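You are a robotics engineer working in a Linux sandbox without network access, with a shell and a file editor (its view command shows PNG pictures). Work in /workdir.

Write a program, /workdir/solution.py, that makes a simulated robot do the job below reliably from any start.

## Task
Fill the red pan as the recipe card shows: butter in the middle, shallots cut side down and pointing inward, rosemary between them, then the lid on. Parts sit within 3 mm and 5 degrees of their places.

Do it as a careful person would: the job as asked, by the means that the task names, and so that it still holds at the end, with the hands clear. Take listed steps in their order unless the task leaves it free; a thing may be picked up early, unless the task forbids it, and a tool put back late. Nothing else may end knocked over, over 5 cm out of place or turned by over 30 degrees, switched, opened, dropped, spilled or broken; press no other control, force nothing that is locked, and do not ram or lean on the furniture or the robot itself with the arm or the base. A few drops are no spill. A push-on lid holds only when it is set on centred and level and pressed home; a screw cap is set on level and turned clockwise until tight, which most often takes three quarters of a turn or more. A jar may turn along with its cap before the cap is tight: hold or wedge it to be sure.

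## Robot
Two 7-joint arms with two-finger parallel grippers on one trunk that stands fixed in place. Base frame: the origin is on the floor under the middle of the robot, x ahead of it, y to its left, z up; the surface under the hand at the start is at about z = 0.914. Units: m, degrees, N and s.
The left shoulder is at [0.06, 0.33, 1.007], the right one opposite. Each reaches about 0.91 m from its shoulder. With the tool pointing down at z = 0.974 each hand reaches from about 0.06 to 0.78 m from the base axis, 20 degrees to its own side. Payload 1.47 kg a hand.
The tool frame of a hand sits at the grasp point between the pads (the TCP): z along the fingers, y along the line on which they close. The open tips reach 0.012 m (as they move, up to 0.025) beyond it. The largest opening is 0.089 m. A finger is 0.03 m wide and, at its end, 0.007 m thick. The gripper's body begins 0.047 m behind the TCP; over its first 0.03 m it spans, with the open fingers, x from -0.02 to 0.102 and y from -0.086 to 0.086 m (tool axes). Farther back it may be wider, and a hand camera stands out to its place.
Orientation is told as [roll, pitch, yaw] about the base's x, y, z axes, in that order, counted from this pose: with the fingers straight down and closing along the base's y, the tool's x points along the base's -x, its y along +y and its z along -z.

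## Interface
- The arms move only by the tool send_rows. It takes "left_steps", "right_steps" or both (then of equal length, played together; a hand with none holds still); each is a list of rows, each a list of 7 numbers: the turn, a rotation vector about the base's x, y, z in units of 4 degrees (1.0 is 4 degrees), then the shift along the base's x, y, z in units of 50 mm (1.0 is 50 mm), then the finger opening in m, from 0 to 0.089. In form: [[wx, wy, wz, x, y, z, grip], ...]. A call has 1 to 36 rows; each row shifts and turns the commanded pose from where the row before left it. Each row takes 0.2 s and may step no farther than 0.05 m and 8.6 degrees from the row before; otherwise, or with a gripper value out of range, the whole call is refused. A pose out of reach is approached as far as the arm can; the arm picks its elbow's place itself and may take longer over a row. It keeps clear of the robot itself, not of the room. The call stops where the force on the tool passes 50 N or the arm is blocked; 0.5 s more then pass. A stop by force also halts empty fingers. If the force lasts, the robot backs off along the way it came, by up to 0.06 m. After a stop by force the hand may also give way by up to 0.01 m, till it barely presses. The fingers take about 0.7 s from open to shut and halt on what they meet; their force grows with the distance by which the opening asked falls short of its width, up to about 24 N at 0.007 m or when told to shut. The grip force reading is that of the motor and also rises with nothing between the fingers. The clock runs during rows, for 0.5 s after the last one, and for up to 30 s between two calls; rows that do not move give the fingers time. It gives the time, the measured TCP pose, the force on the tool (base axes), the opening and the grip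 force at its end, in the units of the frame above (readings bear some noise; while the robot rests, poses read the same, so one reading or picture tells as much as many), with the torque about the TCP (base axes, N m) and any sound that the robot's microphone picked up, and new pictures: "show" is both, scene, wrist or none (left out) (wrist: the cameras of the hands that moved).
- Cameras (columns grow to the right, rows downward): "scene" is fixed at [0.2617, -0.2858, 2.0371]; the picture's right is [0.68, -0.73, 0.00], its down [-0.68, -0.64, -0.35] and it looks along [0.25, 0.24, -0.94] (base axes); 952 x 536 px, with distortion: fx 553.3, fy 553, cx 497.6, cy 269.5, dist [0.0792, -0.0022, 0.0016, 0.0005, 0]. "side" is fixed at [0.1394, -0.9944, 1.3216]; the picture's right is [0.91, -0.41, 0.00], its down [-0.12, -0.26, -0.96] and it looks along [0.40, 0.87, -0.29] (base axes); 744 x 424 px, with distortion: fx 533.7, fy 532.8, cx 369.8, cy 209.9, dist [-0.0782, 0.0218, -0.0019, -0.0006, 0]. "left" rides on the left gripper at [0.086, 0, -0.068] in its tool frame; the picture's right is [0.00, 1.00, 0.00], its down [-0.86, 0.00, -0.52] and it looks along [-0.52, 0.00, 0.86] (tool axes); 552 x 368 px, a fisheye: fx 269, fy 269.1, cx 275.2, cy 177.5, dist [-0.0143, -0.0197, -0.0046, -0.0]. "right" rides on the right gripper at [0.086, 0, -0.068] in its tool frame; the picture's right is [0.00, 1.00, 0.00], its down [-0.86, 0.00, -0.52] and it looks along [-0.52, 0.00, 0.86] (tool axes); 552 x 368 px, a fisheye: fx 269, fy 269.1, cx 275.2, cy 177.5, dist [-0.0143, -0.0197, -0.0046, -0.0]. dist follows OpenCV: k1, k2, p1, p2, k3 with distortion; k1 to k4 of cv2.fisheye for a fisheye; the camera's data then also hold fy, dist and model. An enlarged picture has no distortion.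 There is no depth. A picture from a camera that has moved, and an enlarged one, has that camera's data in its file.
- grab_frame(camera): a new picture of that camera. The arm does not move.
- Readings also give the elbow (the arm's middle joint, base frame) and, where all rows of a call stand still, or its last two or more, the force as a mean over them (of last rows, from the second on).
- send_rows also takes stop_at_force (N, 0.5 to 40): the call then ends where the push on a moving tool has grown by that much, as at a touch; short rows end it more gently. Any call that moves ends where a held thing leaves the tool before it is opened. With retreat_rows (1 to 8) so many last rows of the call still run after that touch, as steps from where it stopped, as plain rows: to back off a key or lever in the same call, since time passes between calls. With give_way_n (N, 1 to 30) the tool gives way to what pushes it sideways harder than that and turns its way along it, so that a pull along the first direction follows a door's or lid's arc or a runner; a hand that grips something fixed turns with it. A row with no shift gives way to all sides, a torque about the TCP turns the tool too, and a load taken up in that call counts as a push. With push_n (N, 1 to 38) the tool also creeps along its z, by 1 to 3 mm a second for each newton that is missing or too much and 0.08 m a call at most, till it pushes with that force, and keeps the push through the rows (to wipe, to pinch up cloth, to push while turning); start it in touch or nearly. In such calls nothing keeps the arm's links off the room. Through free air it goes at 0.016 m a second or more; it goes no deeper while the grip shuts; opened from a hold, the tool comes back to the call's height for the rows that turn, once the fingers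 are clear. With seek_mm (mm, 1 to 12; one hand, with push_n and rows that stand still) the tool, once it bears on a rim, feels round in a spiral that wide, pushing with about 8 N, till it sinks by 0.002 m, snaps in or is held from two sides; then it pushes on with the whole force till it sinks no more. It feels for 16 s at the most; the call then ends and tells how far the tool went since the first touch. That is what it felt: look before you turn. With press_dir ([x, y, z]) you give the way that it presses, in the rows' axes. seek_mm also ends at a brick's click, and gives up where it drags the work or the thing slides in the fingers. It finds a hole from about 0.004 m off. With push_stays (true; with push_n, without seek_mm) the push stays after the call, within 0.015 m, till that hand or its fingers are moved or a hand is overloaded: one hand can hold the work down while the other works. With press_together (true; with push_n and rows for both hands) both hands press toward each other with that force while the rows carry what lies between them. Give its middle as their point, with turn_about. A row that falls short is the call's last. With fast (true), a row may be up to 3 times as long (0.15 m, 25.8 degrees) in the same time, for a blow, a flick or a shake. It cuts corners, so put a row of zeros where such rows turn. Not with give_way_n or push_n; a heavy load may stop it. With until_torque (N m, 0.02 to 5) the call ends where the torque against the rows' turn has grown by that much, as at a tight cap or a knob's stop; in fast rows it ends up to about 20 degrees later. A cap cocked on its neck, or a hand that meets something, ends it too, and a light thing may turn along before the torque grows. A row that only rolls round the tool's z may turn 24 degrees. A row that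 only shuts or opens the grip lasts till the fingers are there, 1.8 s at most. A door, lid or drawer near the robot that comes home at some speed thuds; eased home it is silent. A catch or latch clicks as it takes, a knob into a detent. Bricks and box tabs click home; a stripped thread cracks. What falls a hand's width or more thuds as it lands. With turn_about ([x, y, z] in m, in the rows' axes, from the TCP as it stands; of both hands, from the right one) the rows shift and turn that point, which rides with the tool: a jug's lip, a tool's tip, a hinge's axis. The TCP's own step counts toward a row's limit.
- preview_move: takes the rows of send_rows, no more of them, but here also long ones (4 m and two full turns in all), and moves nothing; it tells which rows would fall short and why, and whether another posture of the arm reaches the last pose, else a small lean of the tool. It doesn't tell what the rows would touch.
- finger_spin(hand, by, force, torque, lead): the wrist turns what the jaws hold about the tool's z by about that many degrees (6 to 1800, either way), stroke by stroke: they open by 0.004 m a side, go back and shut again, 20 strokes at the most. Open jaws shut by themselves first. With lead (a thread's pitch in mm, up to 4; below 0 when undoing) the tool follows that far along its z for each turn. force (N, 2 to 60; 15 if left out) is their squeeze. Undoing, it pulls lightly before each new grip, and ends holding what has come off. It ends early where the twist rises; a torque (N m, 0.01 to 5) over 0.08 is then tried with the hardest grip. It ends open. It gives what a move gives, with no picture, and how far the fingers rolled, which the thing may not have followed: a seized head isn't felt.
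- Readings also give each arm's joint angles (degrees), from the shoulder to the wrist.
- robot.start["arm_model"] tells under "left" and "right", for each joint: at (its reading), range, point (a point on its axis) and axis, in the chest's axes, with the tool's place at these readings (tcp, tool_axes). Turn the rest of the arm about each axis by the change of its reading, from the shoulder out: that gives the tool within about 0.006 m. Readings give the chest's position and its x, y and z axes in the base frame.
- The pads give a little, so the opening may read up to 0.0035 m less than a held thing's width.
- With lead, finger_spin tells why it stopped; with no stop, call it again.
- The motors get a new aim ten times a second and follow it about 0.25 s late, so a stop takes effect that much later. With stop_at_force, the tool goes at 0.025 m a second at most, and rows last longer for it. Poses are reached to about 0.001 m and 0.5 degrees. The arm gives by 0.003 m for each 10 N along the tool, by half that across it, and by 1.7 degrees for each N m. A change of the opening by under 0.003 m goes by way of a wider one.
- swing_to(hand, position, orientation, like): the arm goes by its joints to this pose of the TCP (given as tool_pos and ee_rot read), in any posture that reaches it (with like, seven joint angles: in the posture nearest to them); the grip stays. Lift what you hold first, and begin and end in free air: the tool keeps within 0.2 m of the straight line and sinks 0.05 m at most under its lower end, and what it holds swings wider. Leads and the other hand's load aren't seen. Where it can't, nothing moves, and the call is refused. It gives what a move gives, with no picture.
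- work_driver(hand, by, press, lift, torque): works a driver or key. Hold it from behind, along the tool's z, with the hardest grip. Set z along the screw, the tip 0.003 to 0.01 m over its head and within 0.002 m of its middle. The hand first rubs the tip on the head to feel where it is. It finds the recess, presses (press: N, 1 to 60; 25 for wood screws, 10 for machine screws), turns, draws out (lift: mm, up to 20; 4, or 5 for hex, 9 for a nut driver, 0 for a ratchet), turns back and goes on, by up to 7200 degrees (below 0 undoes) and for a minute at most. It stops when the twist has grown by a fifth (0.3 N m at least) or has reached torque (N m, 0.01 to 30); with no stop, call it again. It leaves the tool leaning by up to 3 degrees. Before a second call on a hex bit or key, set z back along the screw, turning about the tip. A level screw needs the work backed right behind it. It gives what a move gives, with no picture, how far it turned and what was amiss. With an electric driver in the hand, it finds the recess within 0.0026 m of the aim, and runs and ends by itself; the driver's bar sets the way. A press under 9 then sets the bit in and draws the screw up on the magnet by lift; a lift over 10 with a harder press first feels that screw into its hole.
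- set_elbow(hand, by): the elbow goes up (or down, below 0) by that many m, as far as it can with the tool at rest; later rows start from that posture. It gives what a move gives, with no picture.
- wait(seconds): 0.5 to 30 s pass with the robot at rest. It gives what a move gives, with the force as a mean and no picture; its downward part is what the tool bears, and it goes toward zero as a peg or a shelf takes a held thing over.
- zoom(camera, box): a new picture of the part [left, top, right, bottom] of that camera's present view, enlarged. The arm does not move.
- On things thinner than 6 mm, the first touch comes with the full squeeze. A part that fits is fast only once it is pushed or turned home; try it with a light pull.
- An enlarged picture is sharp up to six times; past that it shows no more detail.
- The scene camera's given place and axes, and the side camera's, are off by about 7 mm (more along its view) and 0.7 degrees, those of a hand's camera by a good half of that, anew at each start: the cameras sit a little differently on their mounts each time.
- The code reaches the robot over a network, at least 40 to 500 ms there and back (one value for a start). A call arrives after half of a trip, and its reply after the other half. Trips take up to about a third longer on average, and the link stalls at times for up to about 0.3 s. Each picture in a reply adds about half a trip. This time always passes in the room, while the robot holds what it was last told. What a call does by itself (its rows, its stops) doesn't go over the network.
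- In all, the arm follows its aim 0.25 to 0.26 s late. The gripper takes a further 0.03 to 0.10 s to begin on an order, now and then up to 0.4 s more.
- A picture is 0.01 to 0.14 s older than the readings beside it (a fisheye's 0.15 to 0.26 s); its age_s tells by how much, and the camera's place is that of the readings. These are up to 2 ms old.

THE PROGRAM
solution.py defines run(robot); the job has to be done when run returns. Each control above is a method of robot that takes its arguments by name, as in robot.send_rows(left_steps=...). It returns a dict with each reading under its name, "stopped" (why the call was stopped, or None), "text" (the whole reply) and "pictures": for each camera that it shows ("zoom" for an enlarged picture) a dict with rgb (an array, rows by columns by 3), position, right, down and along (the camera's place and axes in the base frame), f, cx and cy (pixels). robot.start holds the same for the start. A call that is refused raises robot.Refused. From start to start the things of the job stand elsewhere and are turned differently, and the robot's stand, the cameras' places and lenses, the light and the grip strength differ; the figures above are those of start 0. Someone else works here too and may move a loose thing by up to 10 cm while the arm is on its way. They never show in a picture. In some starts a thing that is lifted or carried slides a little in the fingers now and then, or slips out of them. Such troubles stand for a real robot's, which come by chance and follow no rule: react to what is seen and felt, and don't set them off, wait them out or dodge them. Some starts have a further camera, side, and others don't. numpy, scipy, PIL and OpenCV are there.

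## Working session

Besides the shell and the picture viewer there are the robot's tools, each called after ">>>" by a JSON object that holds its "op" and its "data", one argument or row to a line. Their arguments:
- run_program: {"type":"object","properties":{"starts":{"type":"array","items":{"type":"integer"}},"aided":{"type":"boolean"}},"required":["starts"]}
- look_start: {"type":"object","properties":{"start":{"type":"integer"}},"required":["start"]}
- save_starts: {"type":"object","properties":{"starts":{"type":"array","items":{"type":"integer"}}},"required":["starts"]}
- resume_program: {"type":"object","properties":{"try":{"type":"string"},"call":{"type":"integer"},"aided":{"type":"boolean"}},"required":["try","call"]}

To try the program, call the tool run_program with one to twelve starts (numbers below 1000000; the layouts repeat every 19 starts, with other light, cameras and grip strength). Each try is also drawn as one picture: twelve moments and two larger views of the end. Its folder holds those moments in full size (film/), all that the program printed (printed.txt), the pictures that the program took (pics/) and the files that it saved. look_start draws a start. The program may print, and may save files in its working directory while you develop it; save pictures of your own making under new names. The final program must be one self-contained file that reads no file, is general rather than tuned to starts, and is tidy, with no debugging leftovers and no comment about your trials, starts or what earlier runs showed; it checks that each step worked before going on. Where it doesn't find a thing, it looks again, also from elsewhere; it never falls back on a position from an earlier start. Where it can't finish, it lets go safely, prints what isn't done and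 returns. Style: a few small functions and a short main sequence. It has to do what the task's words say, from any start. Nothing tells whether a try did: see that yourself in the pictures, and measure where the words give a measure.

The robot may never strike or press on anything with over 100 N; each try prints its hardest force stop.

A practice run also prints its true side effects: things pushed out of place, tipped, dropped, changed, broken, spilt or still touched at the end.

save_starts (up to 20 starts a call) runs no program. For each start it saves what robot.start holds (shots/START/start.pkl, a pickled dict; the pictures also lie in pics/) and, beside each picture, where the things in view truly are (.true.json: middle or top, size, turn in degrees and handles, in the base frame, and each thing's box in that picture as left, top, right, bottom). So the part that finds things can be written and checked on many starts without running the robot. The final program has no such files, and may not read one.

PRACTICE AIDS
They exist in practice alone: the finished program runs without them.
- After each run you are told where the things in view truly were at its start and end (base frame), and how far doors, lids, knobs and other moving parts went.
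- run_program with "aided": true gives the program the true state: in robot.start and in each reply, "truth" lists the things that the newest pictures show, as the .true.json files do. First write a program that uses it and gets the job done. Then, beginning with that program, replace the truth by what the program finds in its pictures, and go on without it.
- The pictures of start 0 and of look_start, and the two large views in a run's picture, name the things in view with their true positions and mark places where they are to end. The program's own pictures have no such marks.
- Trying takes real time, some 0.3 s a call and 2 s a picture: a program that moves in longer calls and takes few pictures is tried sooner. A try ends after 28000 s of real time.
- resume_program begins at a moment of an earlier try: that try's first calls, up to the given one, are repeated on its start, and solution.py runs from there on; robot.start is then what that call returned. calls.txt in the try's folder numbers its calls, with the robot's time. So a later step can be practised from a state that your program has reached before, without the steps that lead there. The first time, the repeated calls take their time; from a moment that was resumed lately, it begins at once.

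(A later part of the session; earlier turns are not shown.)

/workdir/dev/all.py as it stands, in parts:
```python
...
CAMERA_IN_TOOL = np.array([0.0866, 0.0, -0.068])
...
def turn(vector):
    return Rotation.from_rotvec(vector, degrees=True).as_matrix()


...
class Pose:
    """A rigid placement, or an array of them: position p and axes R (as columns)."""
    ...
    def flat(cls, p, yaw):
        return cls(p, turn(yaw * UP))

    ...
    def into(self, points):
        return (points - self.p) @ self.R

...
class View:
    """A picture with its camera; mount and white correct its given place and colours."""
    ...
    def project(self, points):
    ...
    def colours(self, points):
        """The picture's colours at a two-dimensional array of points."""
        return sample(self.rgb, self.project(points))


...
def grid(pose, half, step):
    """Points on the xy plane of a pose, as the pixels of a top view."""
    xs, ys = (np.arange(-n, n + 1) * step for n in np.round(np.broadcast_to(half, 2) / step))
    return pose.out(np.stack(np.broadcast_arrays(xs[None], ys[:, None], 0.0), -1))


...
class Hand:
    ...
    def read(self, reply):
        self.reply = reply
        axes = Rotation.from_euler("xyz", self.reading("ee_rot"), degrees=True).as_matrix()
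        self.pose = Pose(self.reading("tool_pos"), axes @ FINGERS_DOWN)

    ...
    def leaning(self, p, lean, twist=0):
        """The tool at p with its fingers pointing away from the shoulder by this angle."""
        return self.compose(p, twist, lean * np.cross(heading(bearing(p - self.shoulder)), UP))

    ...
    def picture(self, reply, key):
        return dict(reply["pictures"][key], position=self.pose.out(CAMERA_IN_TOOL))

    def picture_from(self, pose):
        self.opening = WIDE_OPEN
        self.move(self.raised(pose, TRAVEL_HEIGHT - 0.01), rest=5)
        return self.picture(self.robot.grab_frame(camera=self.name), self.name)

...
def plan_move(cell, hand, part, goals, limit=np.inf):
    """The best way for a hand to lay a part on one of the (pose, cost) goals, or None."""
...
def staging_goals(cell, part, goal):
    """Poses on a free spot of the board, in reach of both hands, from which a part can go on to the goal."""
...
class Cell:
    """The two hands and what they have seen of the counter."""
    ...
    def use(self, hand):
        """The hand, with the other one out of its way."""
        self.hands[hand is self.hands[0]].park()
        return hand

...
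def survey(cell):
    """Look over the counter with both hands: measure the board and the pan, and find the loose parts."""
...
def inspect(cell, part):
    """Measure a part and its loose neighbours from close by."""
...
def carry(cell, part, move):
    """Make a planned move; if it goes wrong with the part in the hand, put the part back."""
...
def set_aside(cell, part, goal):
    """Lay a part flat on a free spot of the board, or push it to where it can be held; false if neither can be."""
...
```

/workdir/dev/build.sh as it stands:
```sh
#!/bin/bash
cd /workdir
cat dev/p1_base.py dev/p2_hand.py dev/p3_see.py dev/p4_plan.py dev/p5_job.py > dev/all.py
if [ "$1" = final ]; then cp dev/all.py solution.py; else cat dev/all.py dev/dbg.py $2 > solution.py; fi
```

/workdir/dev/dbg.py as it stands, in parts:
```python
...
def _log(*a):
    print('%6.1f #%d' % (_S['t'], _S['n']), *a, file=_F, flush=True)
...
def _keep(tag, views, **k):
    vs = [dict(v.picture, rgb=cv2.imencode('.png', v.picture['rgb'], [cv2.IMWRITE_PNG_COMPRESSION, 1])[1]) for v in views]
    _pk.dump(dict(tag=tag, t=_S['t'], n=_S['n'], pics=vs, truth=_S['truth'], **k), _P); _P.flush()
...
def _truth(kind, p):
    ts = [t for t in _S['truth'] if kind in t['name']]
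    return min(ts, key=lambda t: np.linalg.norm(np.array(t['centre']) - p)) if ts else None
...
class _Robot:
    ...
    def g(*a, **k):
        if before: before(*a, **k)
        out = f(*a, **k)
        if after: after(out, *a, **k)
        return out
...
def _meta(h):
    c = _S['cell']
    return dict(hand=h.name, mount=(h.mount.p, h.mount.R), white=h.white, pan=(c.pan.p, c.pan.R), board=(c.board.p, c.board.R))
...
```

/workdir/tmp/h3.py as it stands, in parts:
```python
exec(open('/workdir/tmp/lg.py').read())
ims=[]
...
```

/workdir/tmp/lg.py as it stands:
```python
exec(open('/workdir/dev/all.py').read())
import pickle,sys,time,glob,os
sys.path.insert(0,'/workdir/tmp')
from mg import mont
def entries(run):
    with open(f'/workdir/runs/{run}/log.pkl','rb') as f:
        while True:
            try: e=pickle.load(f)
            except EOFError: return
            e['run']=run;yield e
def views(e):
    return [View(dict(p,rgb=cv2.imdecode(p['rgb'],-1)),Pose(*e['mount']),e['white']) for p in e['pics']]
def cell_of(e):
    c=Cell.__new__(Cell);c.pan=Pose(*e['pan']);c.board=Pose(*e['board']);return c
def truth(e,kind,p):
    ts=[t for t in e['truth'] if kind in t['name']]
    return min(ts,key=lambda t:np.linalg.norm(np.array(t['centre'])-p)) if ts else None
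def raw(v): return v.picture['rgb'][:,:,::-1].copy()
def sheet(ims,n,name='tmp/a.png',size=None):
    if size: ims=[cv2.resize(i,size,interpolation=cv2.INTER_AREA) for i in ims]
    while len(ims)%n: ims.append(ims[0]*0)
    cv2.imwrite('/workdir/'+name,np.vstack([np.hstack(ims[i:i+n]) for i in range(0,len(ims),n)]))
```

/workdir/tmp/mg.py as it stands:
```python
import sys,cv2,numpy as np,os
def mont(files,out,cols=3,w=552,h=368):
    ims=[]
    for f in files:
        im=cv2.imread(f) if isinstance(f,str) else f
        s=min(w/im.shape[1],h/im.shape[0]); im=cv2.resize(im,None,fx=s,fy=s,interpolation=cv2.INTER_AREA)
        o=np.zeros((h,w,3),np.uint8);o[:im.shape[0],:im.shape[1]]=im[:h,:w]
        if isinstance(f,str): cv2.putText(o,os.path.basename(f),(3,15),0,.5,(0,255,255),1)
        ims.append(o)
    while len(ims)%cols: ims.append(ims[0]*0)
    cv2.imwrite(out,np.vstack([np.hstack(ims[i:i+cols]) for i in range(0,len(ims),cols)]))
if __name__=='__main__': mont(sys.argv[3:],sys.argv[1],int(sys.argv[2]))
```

View /workdir/tmp/a.png

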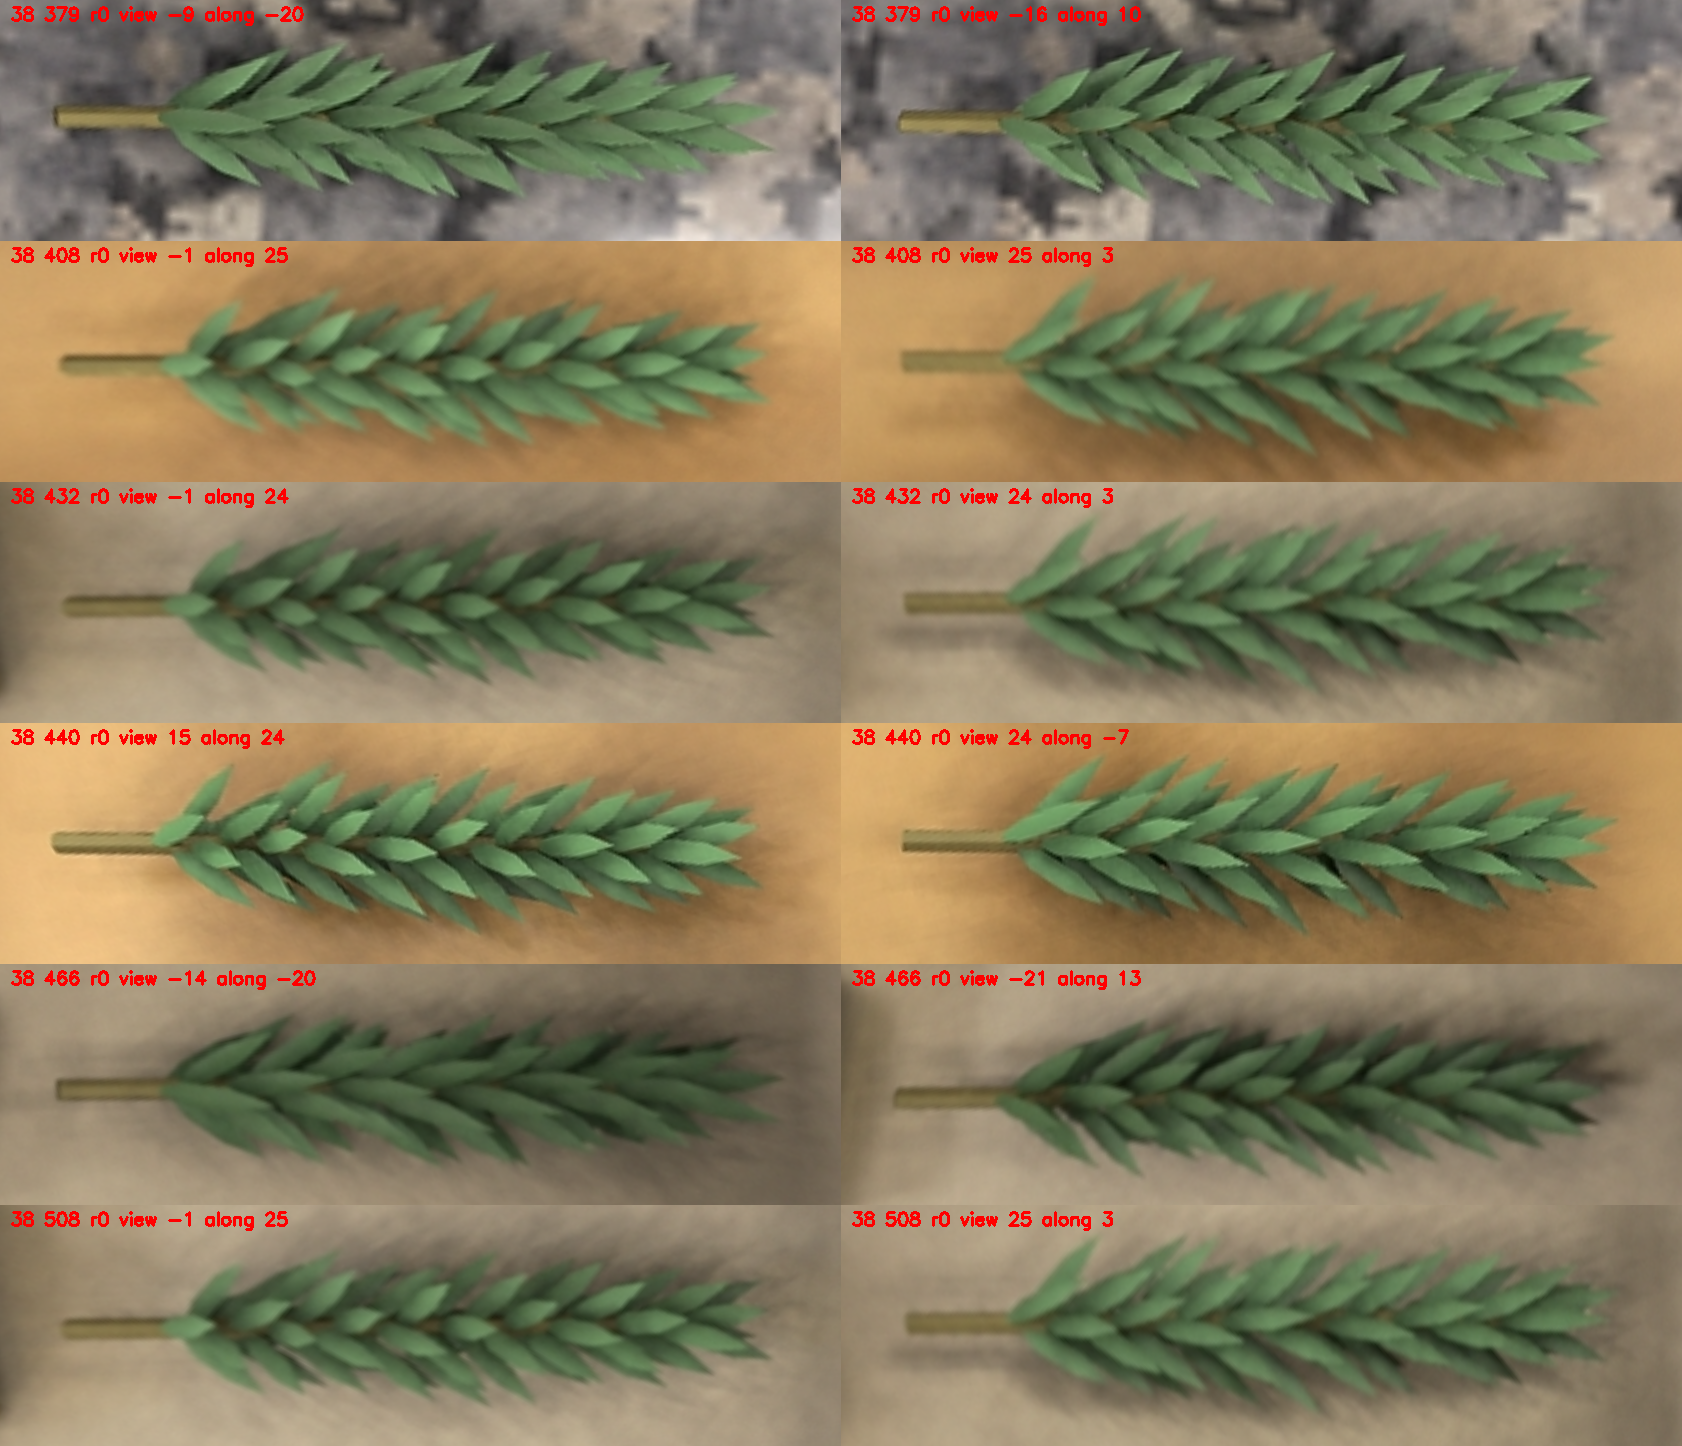

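```bash
cd /workdir; cat > tmp/exp.py <<'E'

def _shot(hand, point, eye_dir, twist):
    axes = hand.leaning(point, 0, twist).R
    eye = point + eye_dir / eye_dir[2] * 0.168
    pose = Pose(eye - axes @ CAMERA_IN_TOOL, axes)
    whole = View(hand.picture_from(pose), hand.mount, hand.white)
    half = whole.focal[0] * 0.05 / np.linalg.norm(point - whole.pose.p)
    middle = np.clip(whole.project(point), half, np.array(whole.rgb.shape[1::-1]) - half)
    z = hand.robot.zoom(camera=hand.name, box=[int(v) for v in np.r_[middle - half, middle + half]])
    return View(hand.picture(z, "zoom"), hand.mount, hand.white)
def _run(robot):
    cell = Cell(robot); survey(cell)
    sprigs = [p for p in cell.parts if p.kind == 'rosemary']
    for part in sprigs:
        inspect(cell, part)
    part = max(sprigs, key=lambda p: _truth('rosemary', p.pose.p)['tilt'] % 45 == 0 and 1 + _truth('rosemary', p.pose.p)['tilt'])
    set_aside(cell, part, cell.pan)
    step = 45 if robot.start['right_tool_pos'][0] * 1e4 % 2 < 1 else -45
    _log('STEP', step)
    for k in range(9):
        inspect(cell, part)
        _log('TRUE', _truth('rosemary', part.pose.p))
        vs = []
        for a in (-15, 0, 15):
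            try: vs.append(_shot(cell.use(cell.cook), part.pose.p, part.pose.R @ np.array([0, np.sin(np.radians(a)), np.cos(np.radians(a))]), 0))
            except Trouble as t: _log('shot', t)
        _keep('turn', vs, point=part.pose.p, k=k, step=step, **_meta(cell.cook))
        if k == 8: break
        goals = [(Pose(g.p, g.R @ turn([step, 0, 0])), c) for g, c in staging_goals(cell, part, cell.pan)]
        move = plan_move(cell, cell.cook, part, goals)
        if not move: _log('no plan'); break
        carry(cell, part, move)
E
bash dev/build.sh x tmp/exp.py
```

```text
(no output)
```

>>> {"op": "run_program", "data": {
  "starts": [23,32],
  "aided": true
}}

```text
start 23: the program ran to its end; ended at 234 s after 95 calls; force stops 0; side effects: none; picture: runs/012_start23/film.png
truly, at the start (base frame, m): red enamel pan middle [0.518, -0.284, 0.939], turned -125.0 degrees; butter pat middle [0.631, 0.144, 0.934], turned -61.0 degrees; shallot half middle [0.529, 0.212, 0.935], turned -179.0 degrees; shallot half middle [0.661, 0.201, 0.935], turned -160.0 degrees; shallot half middle [0.561, 0.092, 0.935], turned 22.0 degrees; shallot half middle [0.351, 0.155, 0.923], turned -44.0 degrees; shallot half middle [0.462, 0.143, 0.935], turned -13.0 degrees; rosemary sprig middle [0.714, 0.032, 0.922], turned -149.0 degrees; rosemary sprig middle [0.414, 0.038, 0.934], turned 87.0 degrees; glass pan lid middle [0.48, -0.511, 0.94], turned -88.0 degrees; bamboo board middle [0.522, 0.098, 0.92], turned -88.0 degrees
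truly, at the end (base frame, m): red enamel pan middle [0.518, -0.284, 0.939], turned -125.0 degrees; butter pat middle [0.631, 0.144, 0.934], turned -61.0 degrees; shallot half middle [0.529, 0.212, 0.935], turned -179.0 degrees; shallot half middle [0.661, 0.201, 0.935], turned -160.0 degrees; shallot half middle [0.561, 0.092, 0.935], turned 22.0 degrees; shallot half middle [0.351, 0.155, 0.923], turned -44.0 degrees; shallot half middle [0.462, 0.143, 0.935], turned -13.0 degrees; rosemary sprig middle [0.478, 0.073, 0.934], turned -95.0 degrees; rosemary sprig middle [0.414, 0.038, 0.934], turned 87.0 degrees; glass pan lid middle [0.48, -0.511, 0.94], turned -88.0 degrees; bamboo board middle [0.522, 0.098, 0.92], turned -88.0 degrees
t):
  File "solution.py", line 1272, in run
    try: _run(_Robot(robot))
         ~~~~^^^^^^^^^^^^^^^
  File "solution.py", line 1307, in _run
    carry(cell, part, move)
    ~~~~~^^^^^^^^^^^^^^^^^^
  File "solution.py", line 1235, in g
    out = f(*a, **k)
  File "solution.py", line 1006, in carry
    take(hand, move.pick, move.width, move.opening)
    ~~~~^^^^^^^^^^^^^^^^^^^^^^^^^^^^^^^^^^^^^^^^^^^
  File "solution.py", line 1235, in g
    out = f(*a, **k)
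  File "solution.py", line 987, in take
    raise Trouble("the fingers shut on nothing")
<run_path>.Trouble: the fingers shut on nothing

233 cpu 62 Lr~ Rr~

start 32: the program ran to its end; ended at 253 s after 135 calls; force stops 0; side effects: none; picture: runs/012_start32/film.png
truly, at the start (base frame, m): red enamel pan middle [0.52, -0.242, 0.939], turned -123.0 degrees; butter pat middle [0.591, 0.135, 0.934], turned -138.0 degrees; shallot half middle [0.402, 0.238, 0.932], turned 97.0 degrees; shallot half middle [0.479, 0.177, 0.935], turned 22.0 degrees; shallot half middle [0.693, 0.086, 0.923], turned -88.0 degrees; shallot half middle [0.645, 0.194, 0.935], turned 1.0 degrees; shallot half middle [0.559, 0.263, 0.923], turned -153.0 degrees; rosemary sprig middle [0.56, 0.051, 0.934], turned -84.0 degrees; rosemary sprig middle [0.357, 0.136, 0.922], turned -56.0 degrees; glass pan lid middle [0.525, -0.474, 0.94], turned -86.0 degrees; bamboo board middle [0.53, 0.11, 0.92], turned -90.0 degrees
truly, at the end (base frame, m): red enamel pan middle [0.52, -0.242, 0.939], turned -123.0 degrees; butter pat middle [0.591, 0.135, 0.934], turned -138.0 degrees; shallot half middle [0.402, 0.238, 0.931], turned 97.0 degrees; shallot half middle [0.479, 0.177, 0.935], turned 22.0 degrees; shallot half middle [0.693, 0.086, 0.923], turned -88.0 degrees; shallot half middle [0.645, 0.194, 0.935], turned 1.0 degrees; shallot half middle [0.559, 0.263, 0.923], turned -153.0 degrees; rosemary sprig middle [0.56, 0.051, 0.934], turned -84.0 degrees; rosemary sprig middle [0.47, 0.082, 0.934], turned -94.0 degrees; glass pan lid middle [0.525, -0.474, 0.94], turned -86.0 degrees; bamboo board middle [0.53, 0.11, 0.92], turned -90.0 degrees
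_run(_Robot(robot))
         ~~~~^^^^^^^^^^^^^^^
  File "solution.py", line 1307, in _run
    carry(cell, part, move)
    ~~~~~^^^^^^^^^^^^^^^^^^
  File "solution.py", line 1235, in g
    out = f(*a, **k)
  File "solution.py", line 1008, in carry
    hand.move(lifted, move.over_pick, move.over_place, step=(0.008, 0.02, 0.03))
    ~~~~~~~~~^^^^^^^^^^^^^^^^^^^^^^^^^^^^^^^^^^^^^^^^^^^^^^^^^^^^^^^^^^^^^^^^^^^
  File "solution.py", line 323, in move
    raise Trouble(stopped)
<run_path>.Trouble: stopped in row 4 (right hand): the held thing left the tool; the commanded pose is now the measured one

253 cpu 64 Lr~ Rr~ Rr~
```

```bash
cd /workdir; for s in 23 32; do grep -v "^.*    [a-z]* \[" runs/012_start$s/log.txt | cut -c1-260 | head -40; done
```

```text
  14.5 #8 overview [0.559, -0.24, 0.954] [0.526, 0.08, 0.92] right
  82.4 #30   rim [-2.2, 2.6]
  82.4 #30 survey pan [0.5598, -0.2254, 0.919] -125.0 ([0.1, -0.7, 0.0], -125.0) board  cpu 58
 127.2 #38 inspect rosemary [0.7132, 0.0308, 0.922] -149.1 tilt 0 err [-0.8, -1.2, 0.0] yaw -0.1 tilt 0/0
 141.3 #46 inspect rosemary [0.4136, 0.0381, 0.934] 87.1 tilt 0 err [-0.4, 0.1, 0.0] yaw 0.1 tilt 0/0
 149.3 #49 CARRY Lr~ lean 20/20 twist 56/118 spin 0 pitch 20 roll 0 at [-0.5, -0.0, -1.4] w 16/28 goal [0.5001, 0.0215, 0.934] -98.3
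 172.4 #60   took left p[0.7058, 0.0258, 0.9445] tw56 lean20 j7 72 w15.8 g13.3 F[0.0, 0.3, 0.1] d[-0.3, -0.7, -0.1] r[-0.1, 0.1, -0.2]
 176.2 #61   over left p[0.4975, 0.0136, 1.0169] tw118 lean20 j7 130 w15.8 g13.2 F[0.6, 0.6, -0.1]
 184.0 #64   stopped send_rows stopped in row 9 (left hand): the force on the tool changed by as much as was asked; the commanded pose now lies on the row's line, as far along as th
 184.0 #64   down left p[0.4989, 0.0127, 0.9563] tw118 lean20 j7 132 w15.8 g13.3 F[0.6, 0.3, 0.2] d[-0.0, -0.6, -0.3] r[-0.2, -0.1, -0.1]
 187.6 #66 STEP 45
 200.7 #74 inspect rosemary [0.5005, 0.0219, 0.934] -98.3 tilt 0 err [-0.5, -1.1, 0.0] yaw 0.7 tilt 0/0
 200.7 #74 TRUE {'name': 'rosemary sprig', 'centre': [0.501, 0.023, 0.934], 'size': [0.072, 0.016, 0.016], 'yaw': -99.0, 'tilt': 0, 'foot_top_z': [0.926, 0.942]}
 210.8 #84 CARRY Rr~ lean 20/25 twist -46/-47 spin 90 pitch -20 roll 0 at [0.0, 0.0, 0.1] w 72/84 goal [0.5001, 0.0215, 0.934] -98.3
 233.3 #95 Traceback (most recent call last):
  File "solution.py", line 1272, in run
    try: _run(_Robot(robot))
         ~~~~^^^^^^^^^^^^^^^
  File "solution.py", line 1307, in _run
    carry(cell, part, move)
    ~~~~~^^^^^^^^^^^^^^^^^^
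  File "solution.py", line 1235, in g
    out = f(*a, **k)
  File "solution.py", line 1006, in carry
    take(hand, move.pick, move.width, move.opening)
    ~~~~^^^^^^^^^^^^^^^^^^^^^^^^^^^^^^^^^^^^^^^^^^^
  File "solution.py", line 1235, in g
    out = f(*a, **k)
  File "solution.py", line 987, in take
    raise Trouble("the fingers shut on nothing")
<run_path>.Trouble: the fingers shut on nothing

 233.3 #95 PRINT cpu 62 Lr~ Rr~
  13.4 #8 overview [0.565, -0.183, 0.954] [0.538, 0.116, 0.92] right
  75.9 #30   rim [0.6, 2.3]
  75.9 #30 survey pan [0.5596, -0.1807, 0.919] -123.1 ([0.0, 0.6, 0.0], -123.0) board err [-0.0, 0.1, 0.0] yaw -0.0 tilt 0/0 cpu 59
 114.7 #36 inspect rosemary [0.5601, 0.0506, 0.934] -83.2 tilt 0 err [0.1, -0.4, 0.0] yaw 0.8 tilt 0/0
 120.6 #42 inspect rosemary [0.3569, 0.1355, 0.922] -56.3 tilt 0 err [-0.1, -0.5, 0.0] yaw -0.3 tilt 0/180
 127.4 #45 CARRY Lr~ lean 0/0 twist -23/-63 spin 0 pitch 0 roll 0 at [0.0, 0.0, -6.5] w 16/28 goal [0.4699, 0.0801, 0.934] -94.7
 145.1 #56   took left p[0.3583, 0.1352, 0.9413] tw-23 lean0 j7 -28 w15.8 g13.1 F[0.2, -0.3, -1.2] d[1.4, -0.3, 0.3] r[0.1, 0.3, -0.3]
 148.3 #57   over left p[0.4699, 0.0812, 1.0168] tw-63 lean0 j7 -63 w15.8 g13.2 F[0.2, -0.6, 0.2]
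 157.8 #63   stopped send_rows stopped in row 7 (left hand): the force on the tool changed by as much as was asked; the commanded pose now lies on the row's line, as far along as th
 157.8 #63   down left p[0.4706, 0.0798, 0.9535] tw-63 lean0 j7 -63 w15.8 g13.6 F[0.8, 0.9, 0.9] d[0.7, -0.3, 0.5] r[0.0, 0.1, 0.3]
 161.1 #65 STEP 45
 172.6 #73 inspect rosemary [0.4707, 0.0807, 0.934] -95.4 tilt 0 err [-0.3, -0.3, 0.0] yaw -0.4 tilt 0/180
 172.6 #73 TRUE {'name': 'rosemary sprig', 'centre': [0.471, 0.081, 0.934], 'size': [0.072, 0.016, 0.016], 'yaw': -95.0, 'tilt': 180, 'foot_top_z': [0.926, 0.942]}
 180.6 #83 CARRY Rr~ lean 20/25 twist -50/-50 spin 90 pitch -20 roll 0 at [-0.0, 0.0, 0.1] w 72/84 goal [0.4699, 0.0801, 0.934] -94.7
 198.2 #94   took right p[0.4768, 0.0804, 0.9509] tw-50 lean20 j7 46 w72.1 g13.9 F[-0.2, -0.2, 0.3] d[-0.2, 0.3, -0.5] r[-0.5, 0.1, -0.0]
 201.4 #95   over right p[0.4621, 0.0803, 1.017] tw-50 lean25 j7 71 w72.1 g13.8 F[0.5, 0.0, 0.3]
 211.8 #101   stopped send_rows stopped in row 9 (right hand): the force on the tool changed by as much as was asked; the commanded pose now lies on the row's line, as far along as t
 211.8 #101   down right p[0.4617, 0.0801, 0.9505] tw-50 lean25 j7 76 w72.1 g13.7 F[-0.7, -0.3, 0.2] d[-0.4, -0.7, -0.3] r[-0.1, 0.0, -0.0]
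 220.6 #109 inspect rosemary [0.4689, 0.0778, 0.9301] -95.2 tilt 5 err [-0.1, -2.2, -3.9] yaw -1.2 tilt 5/135
 220.6 #109 TRUE {'name': 'rosemary sprig', 'centre': [0.469, 0.08, 0.934], 'size': [0.072, 0.016, 0.016], 'yaw': -94.0, 'tilt': 135, 'foot_top_z': [0.923, 0.945]}
 228.3 #119 CARRY Rr~ lean 5/45 twist -50/-51 spin 90 pitch -0 roll -0 at [0.0, 6.0, 3.0] w 72/84 goal [0.4699, 0.0801, 0.934] -94.7
 248.6 #132   took right p[0.4754, 0.0758, 0.9557] tw-50 lean5 j7 49 w62.5 g9.8 F[-0.5, -1.6, 5.7] d[0.7, 0.5, 4.3] r[-0.2, 0.1, -0.3]
 249.9 #133   stopped send_rows stopped in row 4 (right hand): the held thing left the tool; the commanded pose is now the measured one
 253.1 #135 Traceback (most recent call last):
  File "solution.py", line 1272, in run
    try: _run(_Robot(robot))
         ~~~~^^^^^^^^^^^^^^^
  File "solution.py", line 1307, in _run
    carry(cell, part, move)
    ~~~~~^^^^^^^^^^^^^^^^^^
  File "solution.py", line 1235, in g
    out = f(*a, **k)
  File "solution.py", line 1008, in carry
    hand.move(lifted, move.over_pick, move.over_place, step=(0.008, 0.02, 0.03))
    ~~~~~~~~~^^^^^^^^^^^^^^^^^^^^^^^^^^^^^^^^^^^^^^^^^^^^^^^^^^^^^^^^^^^^^^^^^^^
  File "solution.py", line 323, in move
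    raise Trouble(stopped)
<run_path>.Trouble: stopped in row 4 (right hand): the held thing left the tool; the commanded pose is now the measured one

 253.1 #135 PRINT cpu 64 Lr~ Rr~ Rr~
```

```bash
cd /workdir; tail -22 runs/012_start23/calls.txt | cut -c1-330; ls runs/012_start23/film; grep -n "" runs/012_start32/calls.txt | sed -n 84,96p | cut -c1-300
```

```text
74 201.4 s zoom
75 204.6 s send_rows
76 204.8 s grab_frame
77 205.2 s zoom
78 207.6 s send_rows
79 207.9 s grab_frame
80 208.4 s zoom
81 210.8 s send_rows
82 211.1 s grab_frame
83 211.5 s zoom
84 212.3 s preview_move
85 214.7 s send_rows
86 217.5 s send_rows
87 218.7 s send_rows
88 221.9 s send_rows
89 223.9 s send_rows
90 225.1 s send_rows
91 226.7 s send_rows
92 228.1 s send_rows
93 229.5 s send_rows
94 231.2 s send_rows
95 233.3 s send_rows
00_0s.png
01_13s.png
02_27s.png
03_58s.png
04_71s.png
05_83s.png
06_124s.png
07_141s.png
08_158s.png
09_188s.png
10_209s.png
11_234s.png
84:84 183.5 s send_rows
85:85 186.1 s send_rows
86:86 187.1 s send_rows
87:87 188.1 s send_rows
88:88 189.1 s send_rows
89:89 192.1 s send_rows
90:90 193.7 s send_rows
91:91 194.6 s send_rows
92:92 195.6 s send_rows
93:93 196.6 s send_rows
94:94 198.2 s send_rows
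95:95 201.4 s send_rows
96:96 204.0 s send_rows
```

View /workdir/runs/012_start23/film.png

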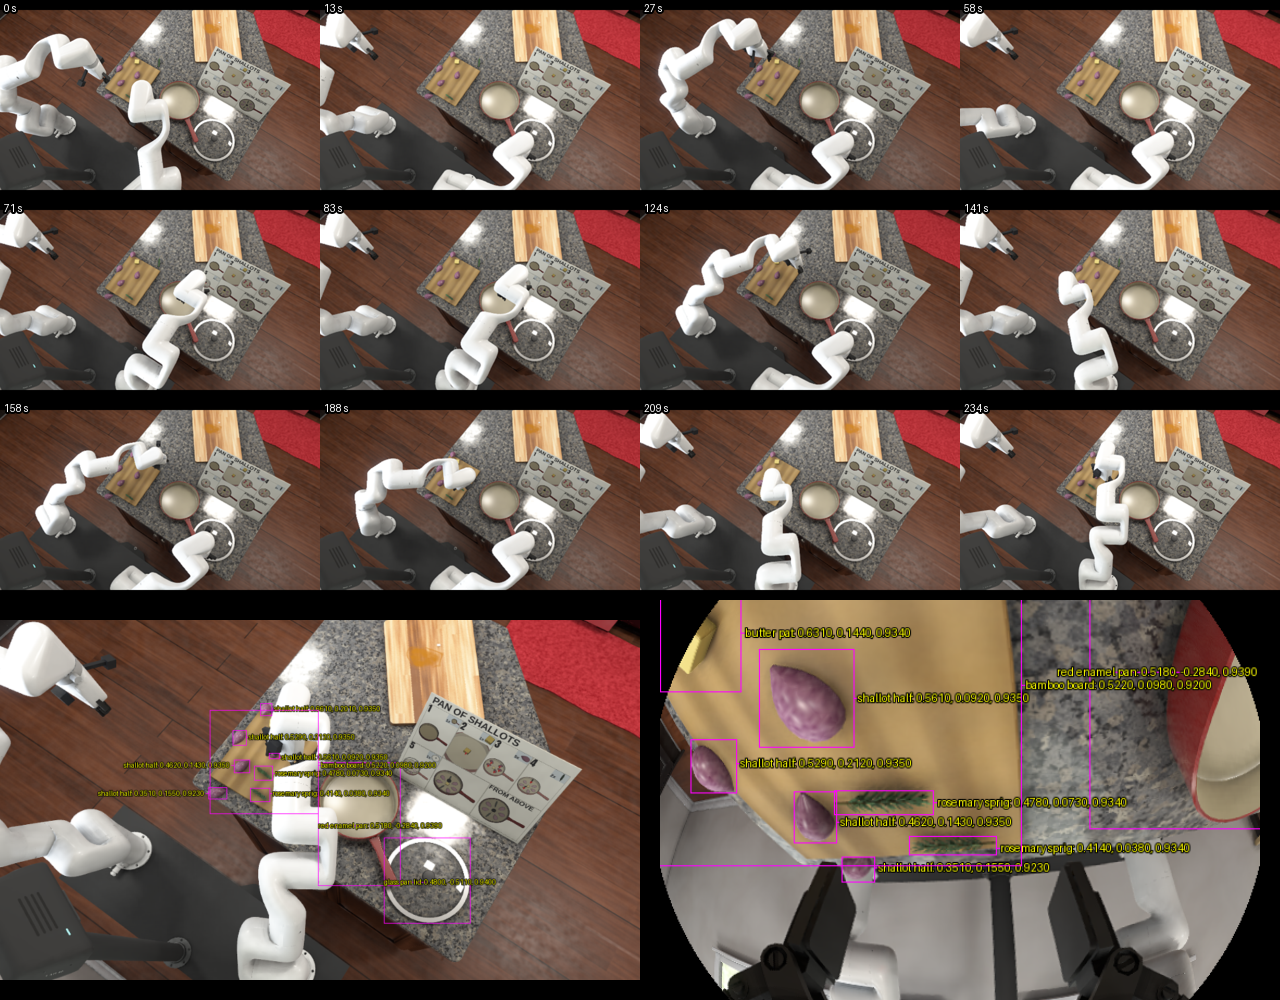

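```bash
cd /workdir; python3 - <<'E'
s=open('tmp/exp.py').read()
s=s.replace('''        inspect(cell, part)
        _log('TRUE', _truth('rosemary', part.pose.p))
''','''        try: inspect(cell, part)
        except Trouble as t: _log('inspect', t)
        T = _truth('rosemary', part.pose.p); _log('TRUE', T)
        part.pose = Pose.flat(T['centre'], T['yaw'])
''').replace('''        carry(cell, part, move)
''','''        try: carry(cell, part, move)
        except Trouble as t: _log('carry', t)
''').replace("step = 45 if robot.start['right_tool_pos'][0] * 1e4 % 2 < 1 else -45","step = 45 if _truth('rosemary', part.pose.p)['tilt'] < 100 else -45")
open('tmp/exp.py','w').write(s)
E
bash dev/build.sh x tmp/exp.py
```

```text
(no output)
```

>>> {"op": "run_program", "data": {
  "starts": [32,35],
  "aided": true
}}

```text
start 32: the program ran to its end; ended at 559 s after 362 calls; force stops 0; side effects: none; picture: runs/013_start32/film.png
truly, at the start (base frame, m): red enamel pan middle [0.52, -0.242, 0.939], turned -123.0 degrees; butter pat middle [0.591, 0.135, 0.934], turned -138.0 degrees; shallot half middle [0.402, 0.238, 0.932], turned 97.0 degrees; shallot half middle [0.479, 0.177, 0.935], turned 22.0 degrees; shallot half middle [0.693, 0.086, 0.923], turned -88.0 degrees; shallot half middle [0.645, 0.194, 0.935], turned 1.0 degrees; shallot half middle [0.559, 0.263, 0.923], turned -153.0 degrees; rosemary sprig middle [0.56, 0.051, 0.934], turned -84.0 degrees; rosemary sprig middle [0.357, 0.136, 0.922], turned -56.0 degrees; glass pan lid middle [0.525, -0.474, 0.94], turned -86.0 degrees; bamboo board middle [0.53, 0.11, 0.92], turned -90.0 degrees
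truly, at the end (base frame, m): red enamel pan middle [0.52, -0.242, 0.939], turned -123.0 degrees; butter pat middle [0.591, 0.135, 0.934], turned -138.0 degrees; shallot half middle [0.402, 0.238, 0.931], turned 97.0 degrees; shallot half middle [0.479, 0.177, 0.935], turned 22.0 degrees; shallot half middle [0.693, 0.086, 0.923], turned -88.0 degrees; shallot half middle [0.645, 0.194, 0.935], turned 1.0 degrees; shallot half middle [0.559, 0.263, 0.923], turned -153.0 degrees; rosemary sprig middle [0.56, 0.051, 0.934], turned -84.0 degrees; rosemary sprig middle [0.47, 0.08, 0.934], turned -96.0 degrees; glass pan lid middle [0.525, -0.474, 0.94], turned -86.0 degrees; bamboo board middle [0.53, 0.11, 0.92], turned -90.0 degrees
559 cpu 70 Lr~ Rr~ Rr~ Rr~ Rr~ Rr~ Rr~ Rr~ Rr~

start 35: the program ran to its end; ended at 552 s after 348 calls; force stops 0; side effects: none; picture: runs/013_start35/film.png
truly, at the start (base frame, m): red enamel pan middle [0.426, -0.192, 0.939], turned -120.0 degrees; butter pat middle [0.417, 0.083, 0.934], turned -51.0 degrees; shallot half middle [0.566, 0.296, 0.923], turned -161.0 degrees; shallot half middle [0.489, 0.309, 0.923], turned -107.0 degrees; shallot half middle [0.424, 0.169, 0.935], turned -81.0 degrees; shallot half middle [0.398, 0.242, 0.935], turned 129.0 degrees; shallot half middle [0.592, 0.156, 0.93], turned -176.0 degrees; rosemary sprig middle [0.24, 0.092, 0.922], turned -92.0 degrees; rosemary sprig middle [0.324, 0.072, 0.934], turned 7.0 degrees; glass pan lid middle [0.45, -0.442, 0.94], turned -97.0 degrees; bamboo board middle [0.43, 0.16, 0.92], turned -90.0 degrees
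truly, at the end (base frame, m): red enamel pan middle [0.426, -0.192, 0.939], turned -120.0 degrees; butter pat middle [0.417, 0.083, 0.934], turned -51.0 degrees; shallot half middle [0.566, 0.296, 0.923], turned -161.0 degrees; shallot half middle [0.489, 0.309, 0.923], turned -107.0 degrees; shallot half middle [0.424, 0.169, 0.935], turned -81.0 degrees; shallot half middle [0.398, 0.242, 0.935], turned 129.0 degrees; shallot half middle [0.592, 0.156, 0.93], turned -176.0 degrees; rosemary sprig middle [0.541, 0.167, 0.934], turned -104.0 degrees; rosemary sprig middle [0.324, 0.072, 0.934], turned 7.0 degrees; glass pan lid middle [0.45, -0.442, 0.94], turned -97.0 degrees; bamboo board middle [0.43, 0.16, 0.92], turned -90.0 degrees
truly, parts that move: island cupboard left door turns from 0 (shut) to 95 (open) degrees: 0 at the start, 0 to 0 on the way, 0 at the end
551 cpu 71 Lr~ Rr~ Rr~ Rr~ Rr~ Rr~ Rr~ Rr~ Rr~
```

```bash
cd /workdir; export OMP_NUM_THREADS=1; for s in 32 35; do grep "inspect\|STEP\|carry\|shot" runs/013_start$s/log.txt | cut -c1-160; done; cat > tmp/h4.py <<'E'
exec(open('/workdir/tmp/lg.py').read())
ims=[]
for e in entries(sys.argv[1]):
    if e['tag']!='turn' or e['k']==8: continue
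    t=truth(e,'rosemary',e['point'])
    P=Pose.flat(t['centre'],t['yaw']);pts=grid(P,(.040,.010),.000125)
    for v in views(e):
        im=np.uint8(np.clip(v.colours(pts)*e['white']*1.3,0,255))[:,:,::-1].copy()
        l=P.into(v.pose.p)
        cv2.putText(im,'k%d r%d view %.0f al %.0f'%(e['k'],t['tilt'],np.degrees(np.arctan2(l[1],l[2])),np.degrees(np.arctan2(l[0],np.hypot(l[1],l[2])))),(4,16),0,.5,(255,0,0),1)
        ims.append(im)
sheet(ims,3,sys.argv[2])
E
python3 tmp/h4.py 013_start35 tmp/a.png; python3 tmp/h4.py 013_start32 tmp/b.png
```

```text
 113.3 #36 inspect rosemary [0.5601, 0.0504, 0.934] -83.3 tilt 0 err [0.1, -0.6, 0.0] yaw 0.7 tilt 0/0
 119.2 #42 inspect rosemary [0.3571, 0.1351, 0.922] -56.3 tilt 0 err [0.1, -0.9, 0.0] yaw -0.3 tilt 0/180
 162.2 #65 STEP 45
 173.6 #73 inspect rosemary [0.4691, 0.0803, 0.934] -95.4 tilt 0 err [0.1, -0.7, 0.0] yaw -0.4 tilt 0/180
 222.0 #109 inspect rosemary [0.4695, 0.0776, 0.9305] -96.2 tilt 5 err [-0.5, -2.4, -3.5] yaw -1.2 tilt 5/135
 267.0 #142 inspect the pictures of the rosemary do not agree
 314.8 #178 inspect rosemary [0.4694, 0.0798, 0.934] -93.8 tilt 0 err [0.4, -0.2, 0.0] yaw 1.2 tilt 0/45
 362.9 #214 inspect rosemary [0.471, 0.0805, 0.934] -95.4 tilt 0 err [-0.0, -0.5, 0.0] yaw 0.6 tilt 0/0
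 410.8 #250 inspect rosemary [0.4692, 0.0775, 0.9308] -94.9 tilt 4 err [-0.8, -2.5, -3.2] yaw 1.1 tilt 4/45
 459.5 #286 inspect the pictures of the rosemary do not agree
 504.6 #319 inspect rosemary [0.4688, 0.0803, 0.934] -96.0 tilt 0 err [-0.2, -0.7, 0.0] yaw -1.0 tilt 0/135
 551.0 #353 inspect rosemary [0.4694, 0.0799, 0.934] -96.2 tilt 0 err [-0.6, -0.1, 0.0] yaw -0.2 tilt 0/180
 115.3 #36 inspect rosemary [0.2404, 0.091, 0.922] -92.2 tilt 0 err [0.4, -1.0, 0.0] yaw -0.2 tilt 0/0
 121.9 #42 inspect rosemary [0.3249, 0.072, 0.934] 7.5 tilt 0 err [0.9, 0.0, 0.0] yaw 0.5 tilt 0/0
 167.3 #65 STEP 45
 180.3 #73 inspect rosemary [0.5104, 0.0987, 0.934] -102.6 tilt 0 err [0.4, -0.3, 0.0] yaw 0.4 tilt 0/0
 210.0 #95 carry stopped in row 10 (right hand): the held thing left the tool; the commanded pose is now the measured one
 215.9 #101 inspect rosemary [0.5175, 0.1032, 0.934] -104.1 tilt 0 err [0.5, -0.8, 0.0] yaw -0.1 tilt 0/45
 264.6 #135 inspect rosemary [0.5109, 0.0998, 0.934] -103.2 tilt 0 err [-0.1, -0.2, 0.0] yaw -0.2 tilt 0/0
 315.1 #171 inspect the pictures of the rosemary do not agree
 365.9 #207 inspect the pictures of the rosemary do not agree
 416.5 #243 inspect rosemary [0.5094, 0.1009, 0.934] -101.7 tilt 0 err [0.4, 0.9, 0.0] yaw 1.3 tilt 0/135
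 467.7 #279 inspect rosemary [0.5076, 0.1004, 0.934] -104.2 tilt 0 err [0.6, -0.6, 0.0] yaw -1.2 tilt 0/180
 498.6 #302 carry the fingers shut on nothing
 504.6 #308 inspect rosemary [0.5026, 0.1029, 0.934] -98.8 tilt 0 err [0.6, -0.1, 0.0] yaw -0.8 tilt 0/180
 537.6 #333 carry the fingers shut on nothing
 543.6 #339 inspect the rosemary is not where it was
```

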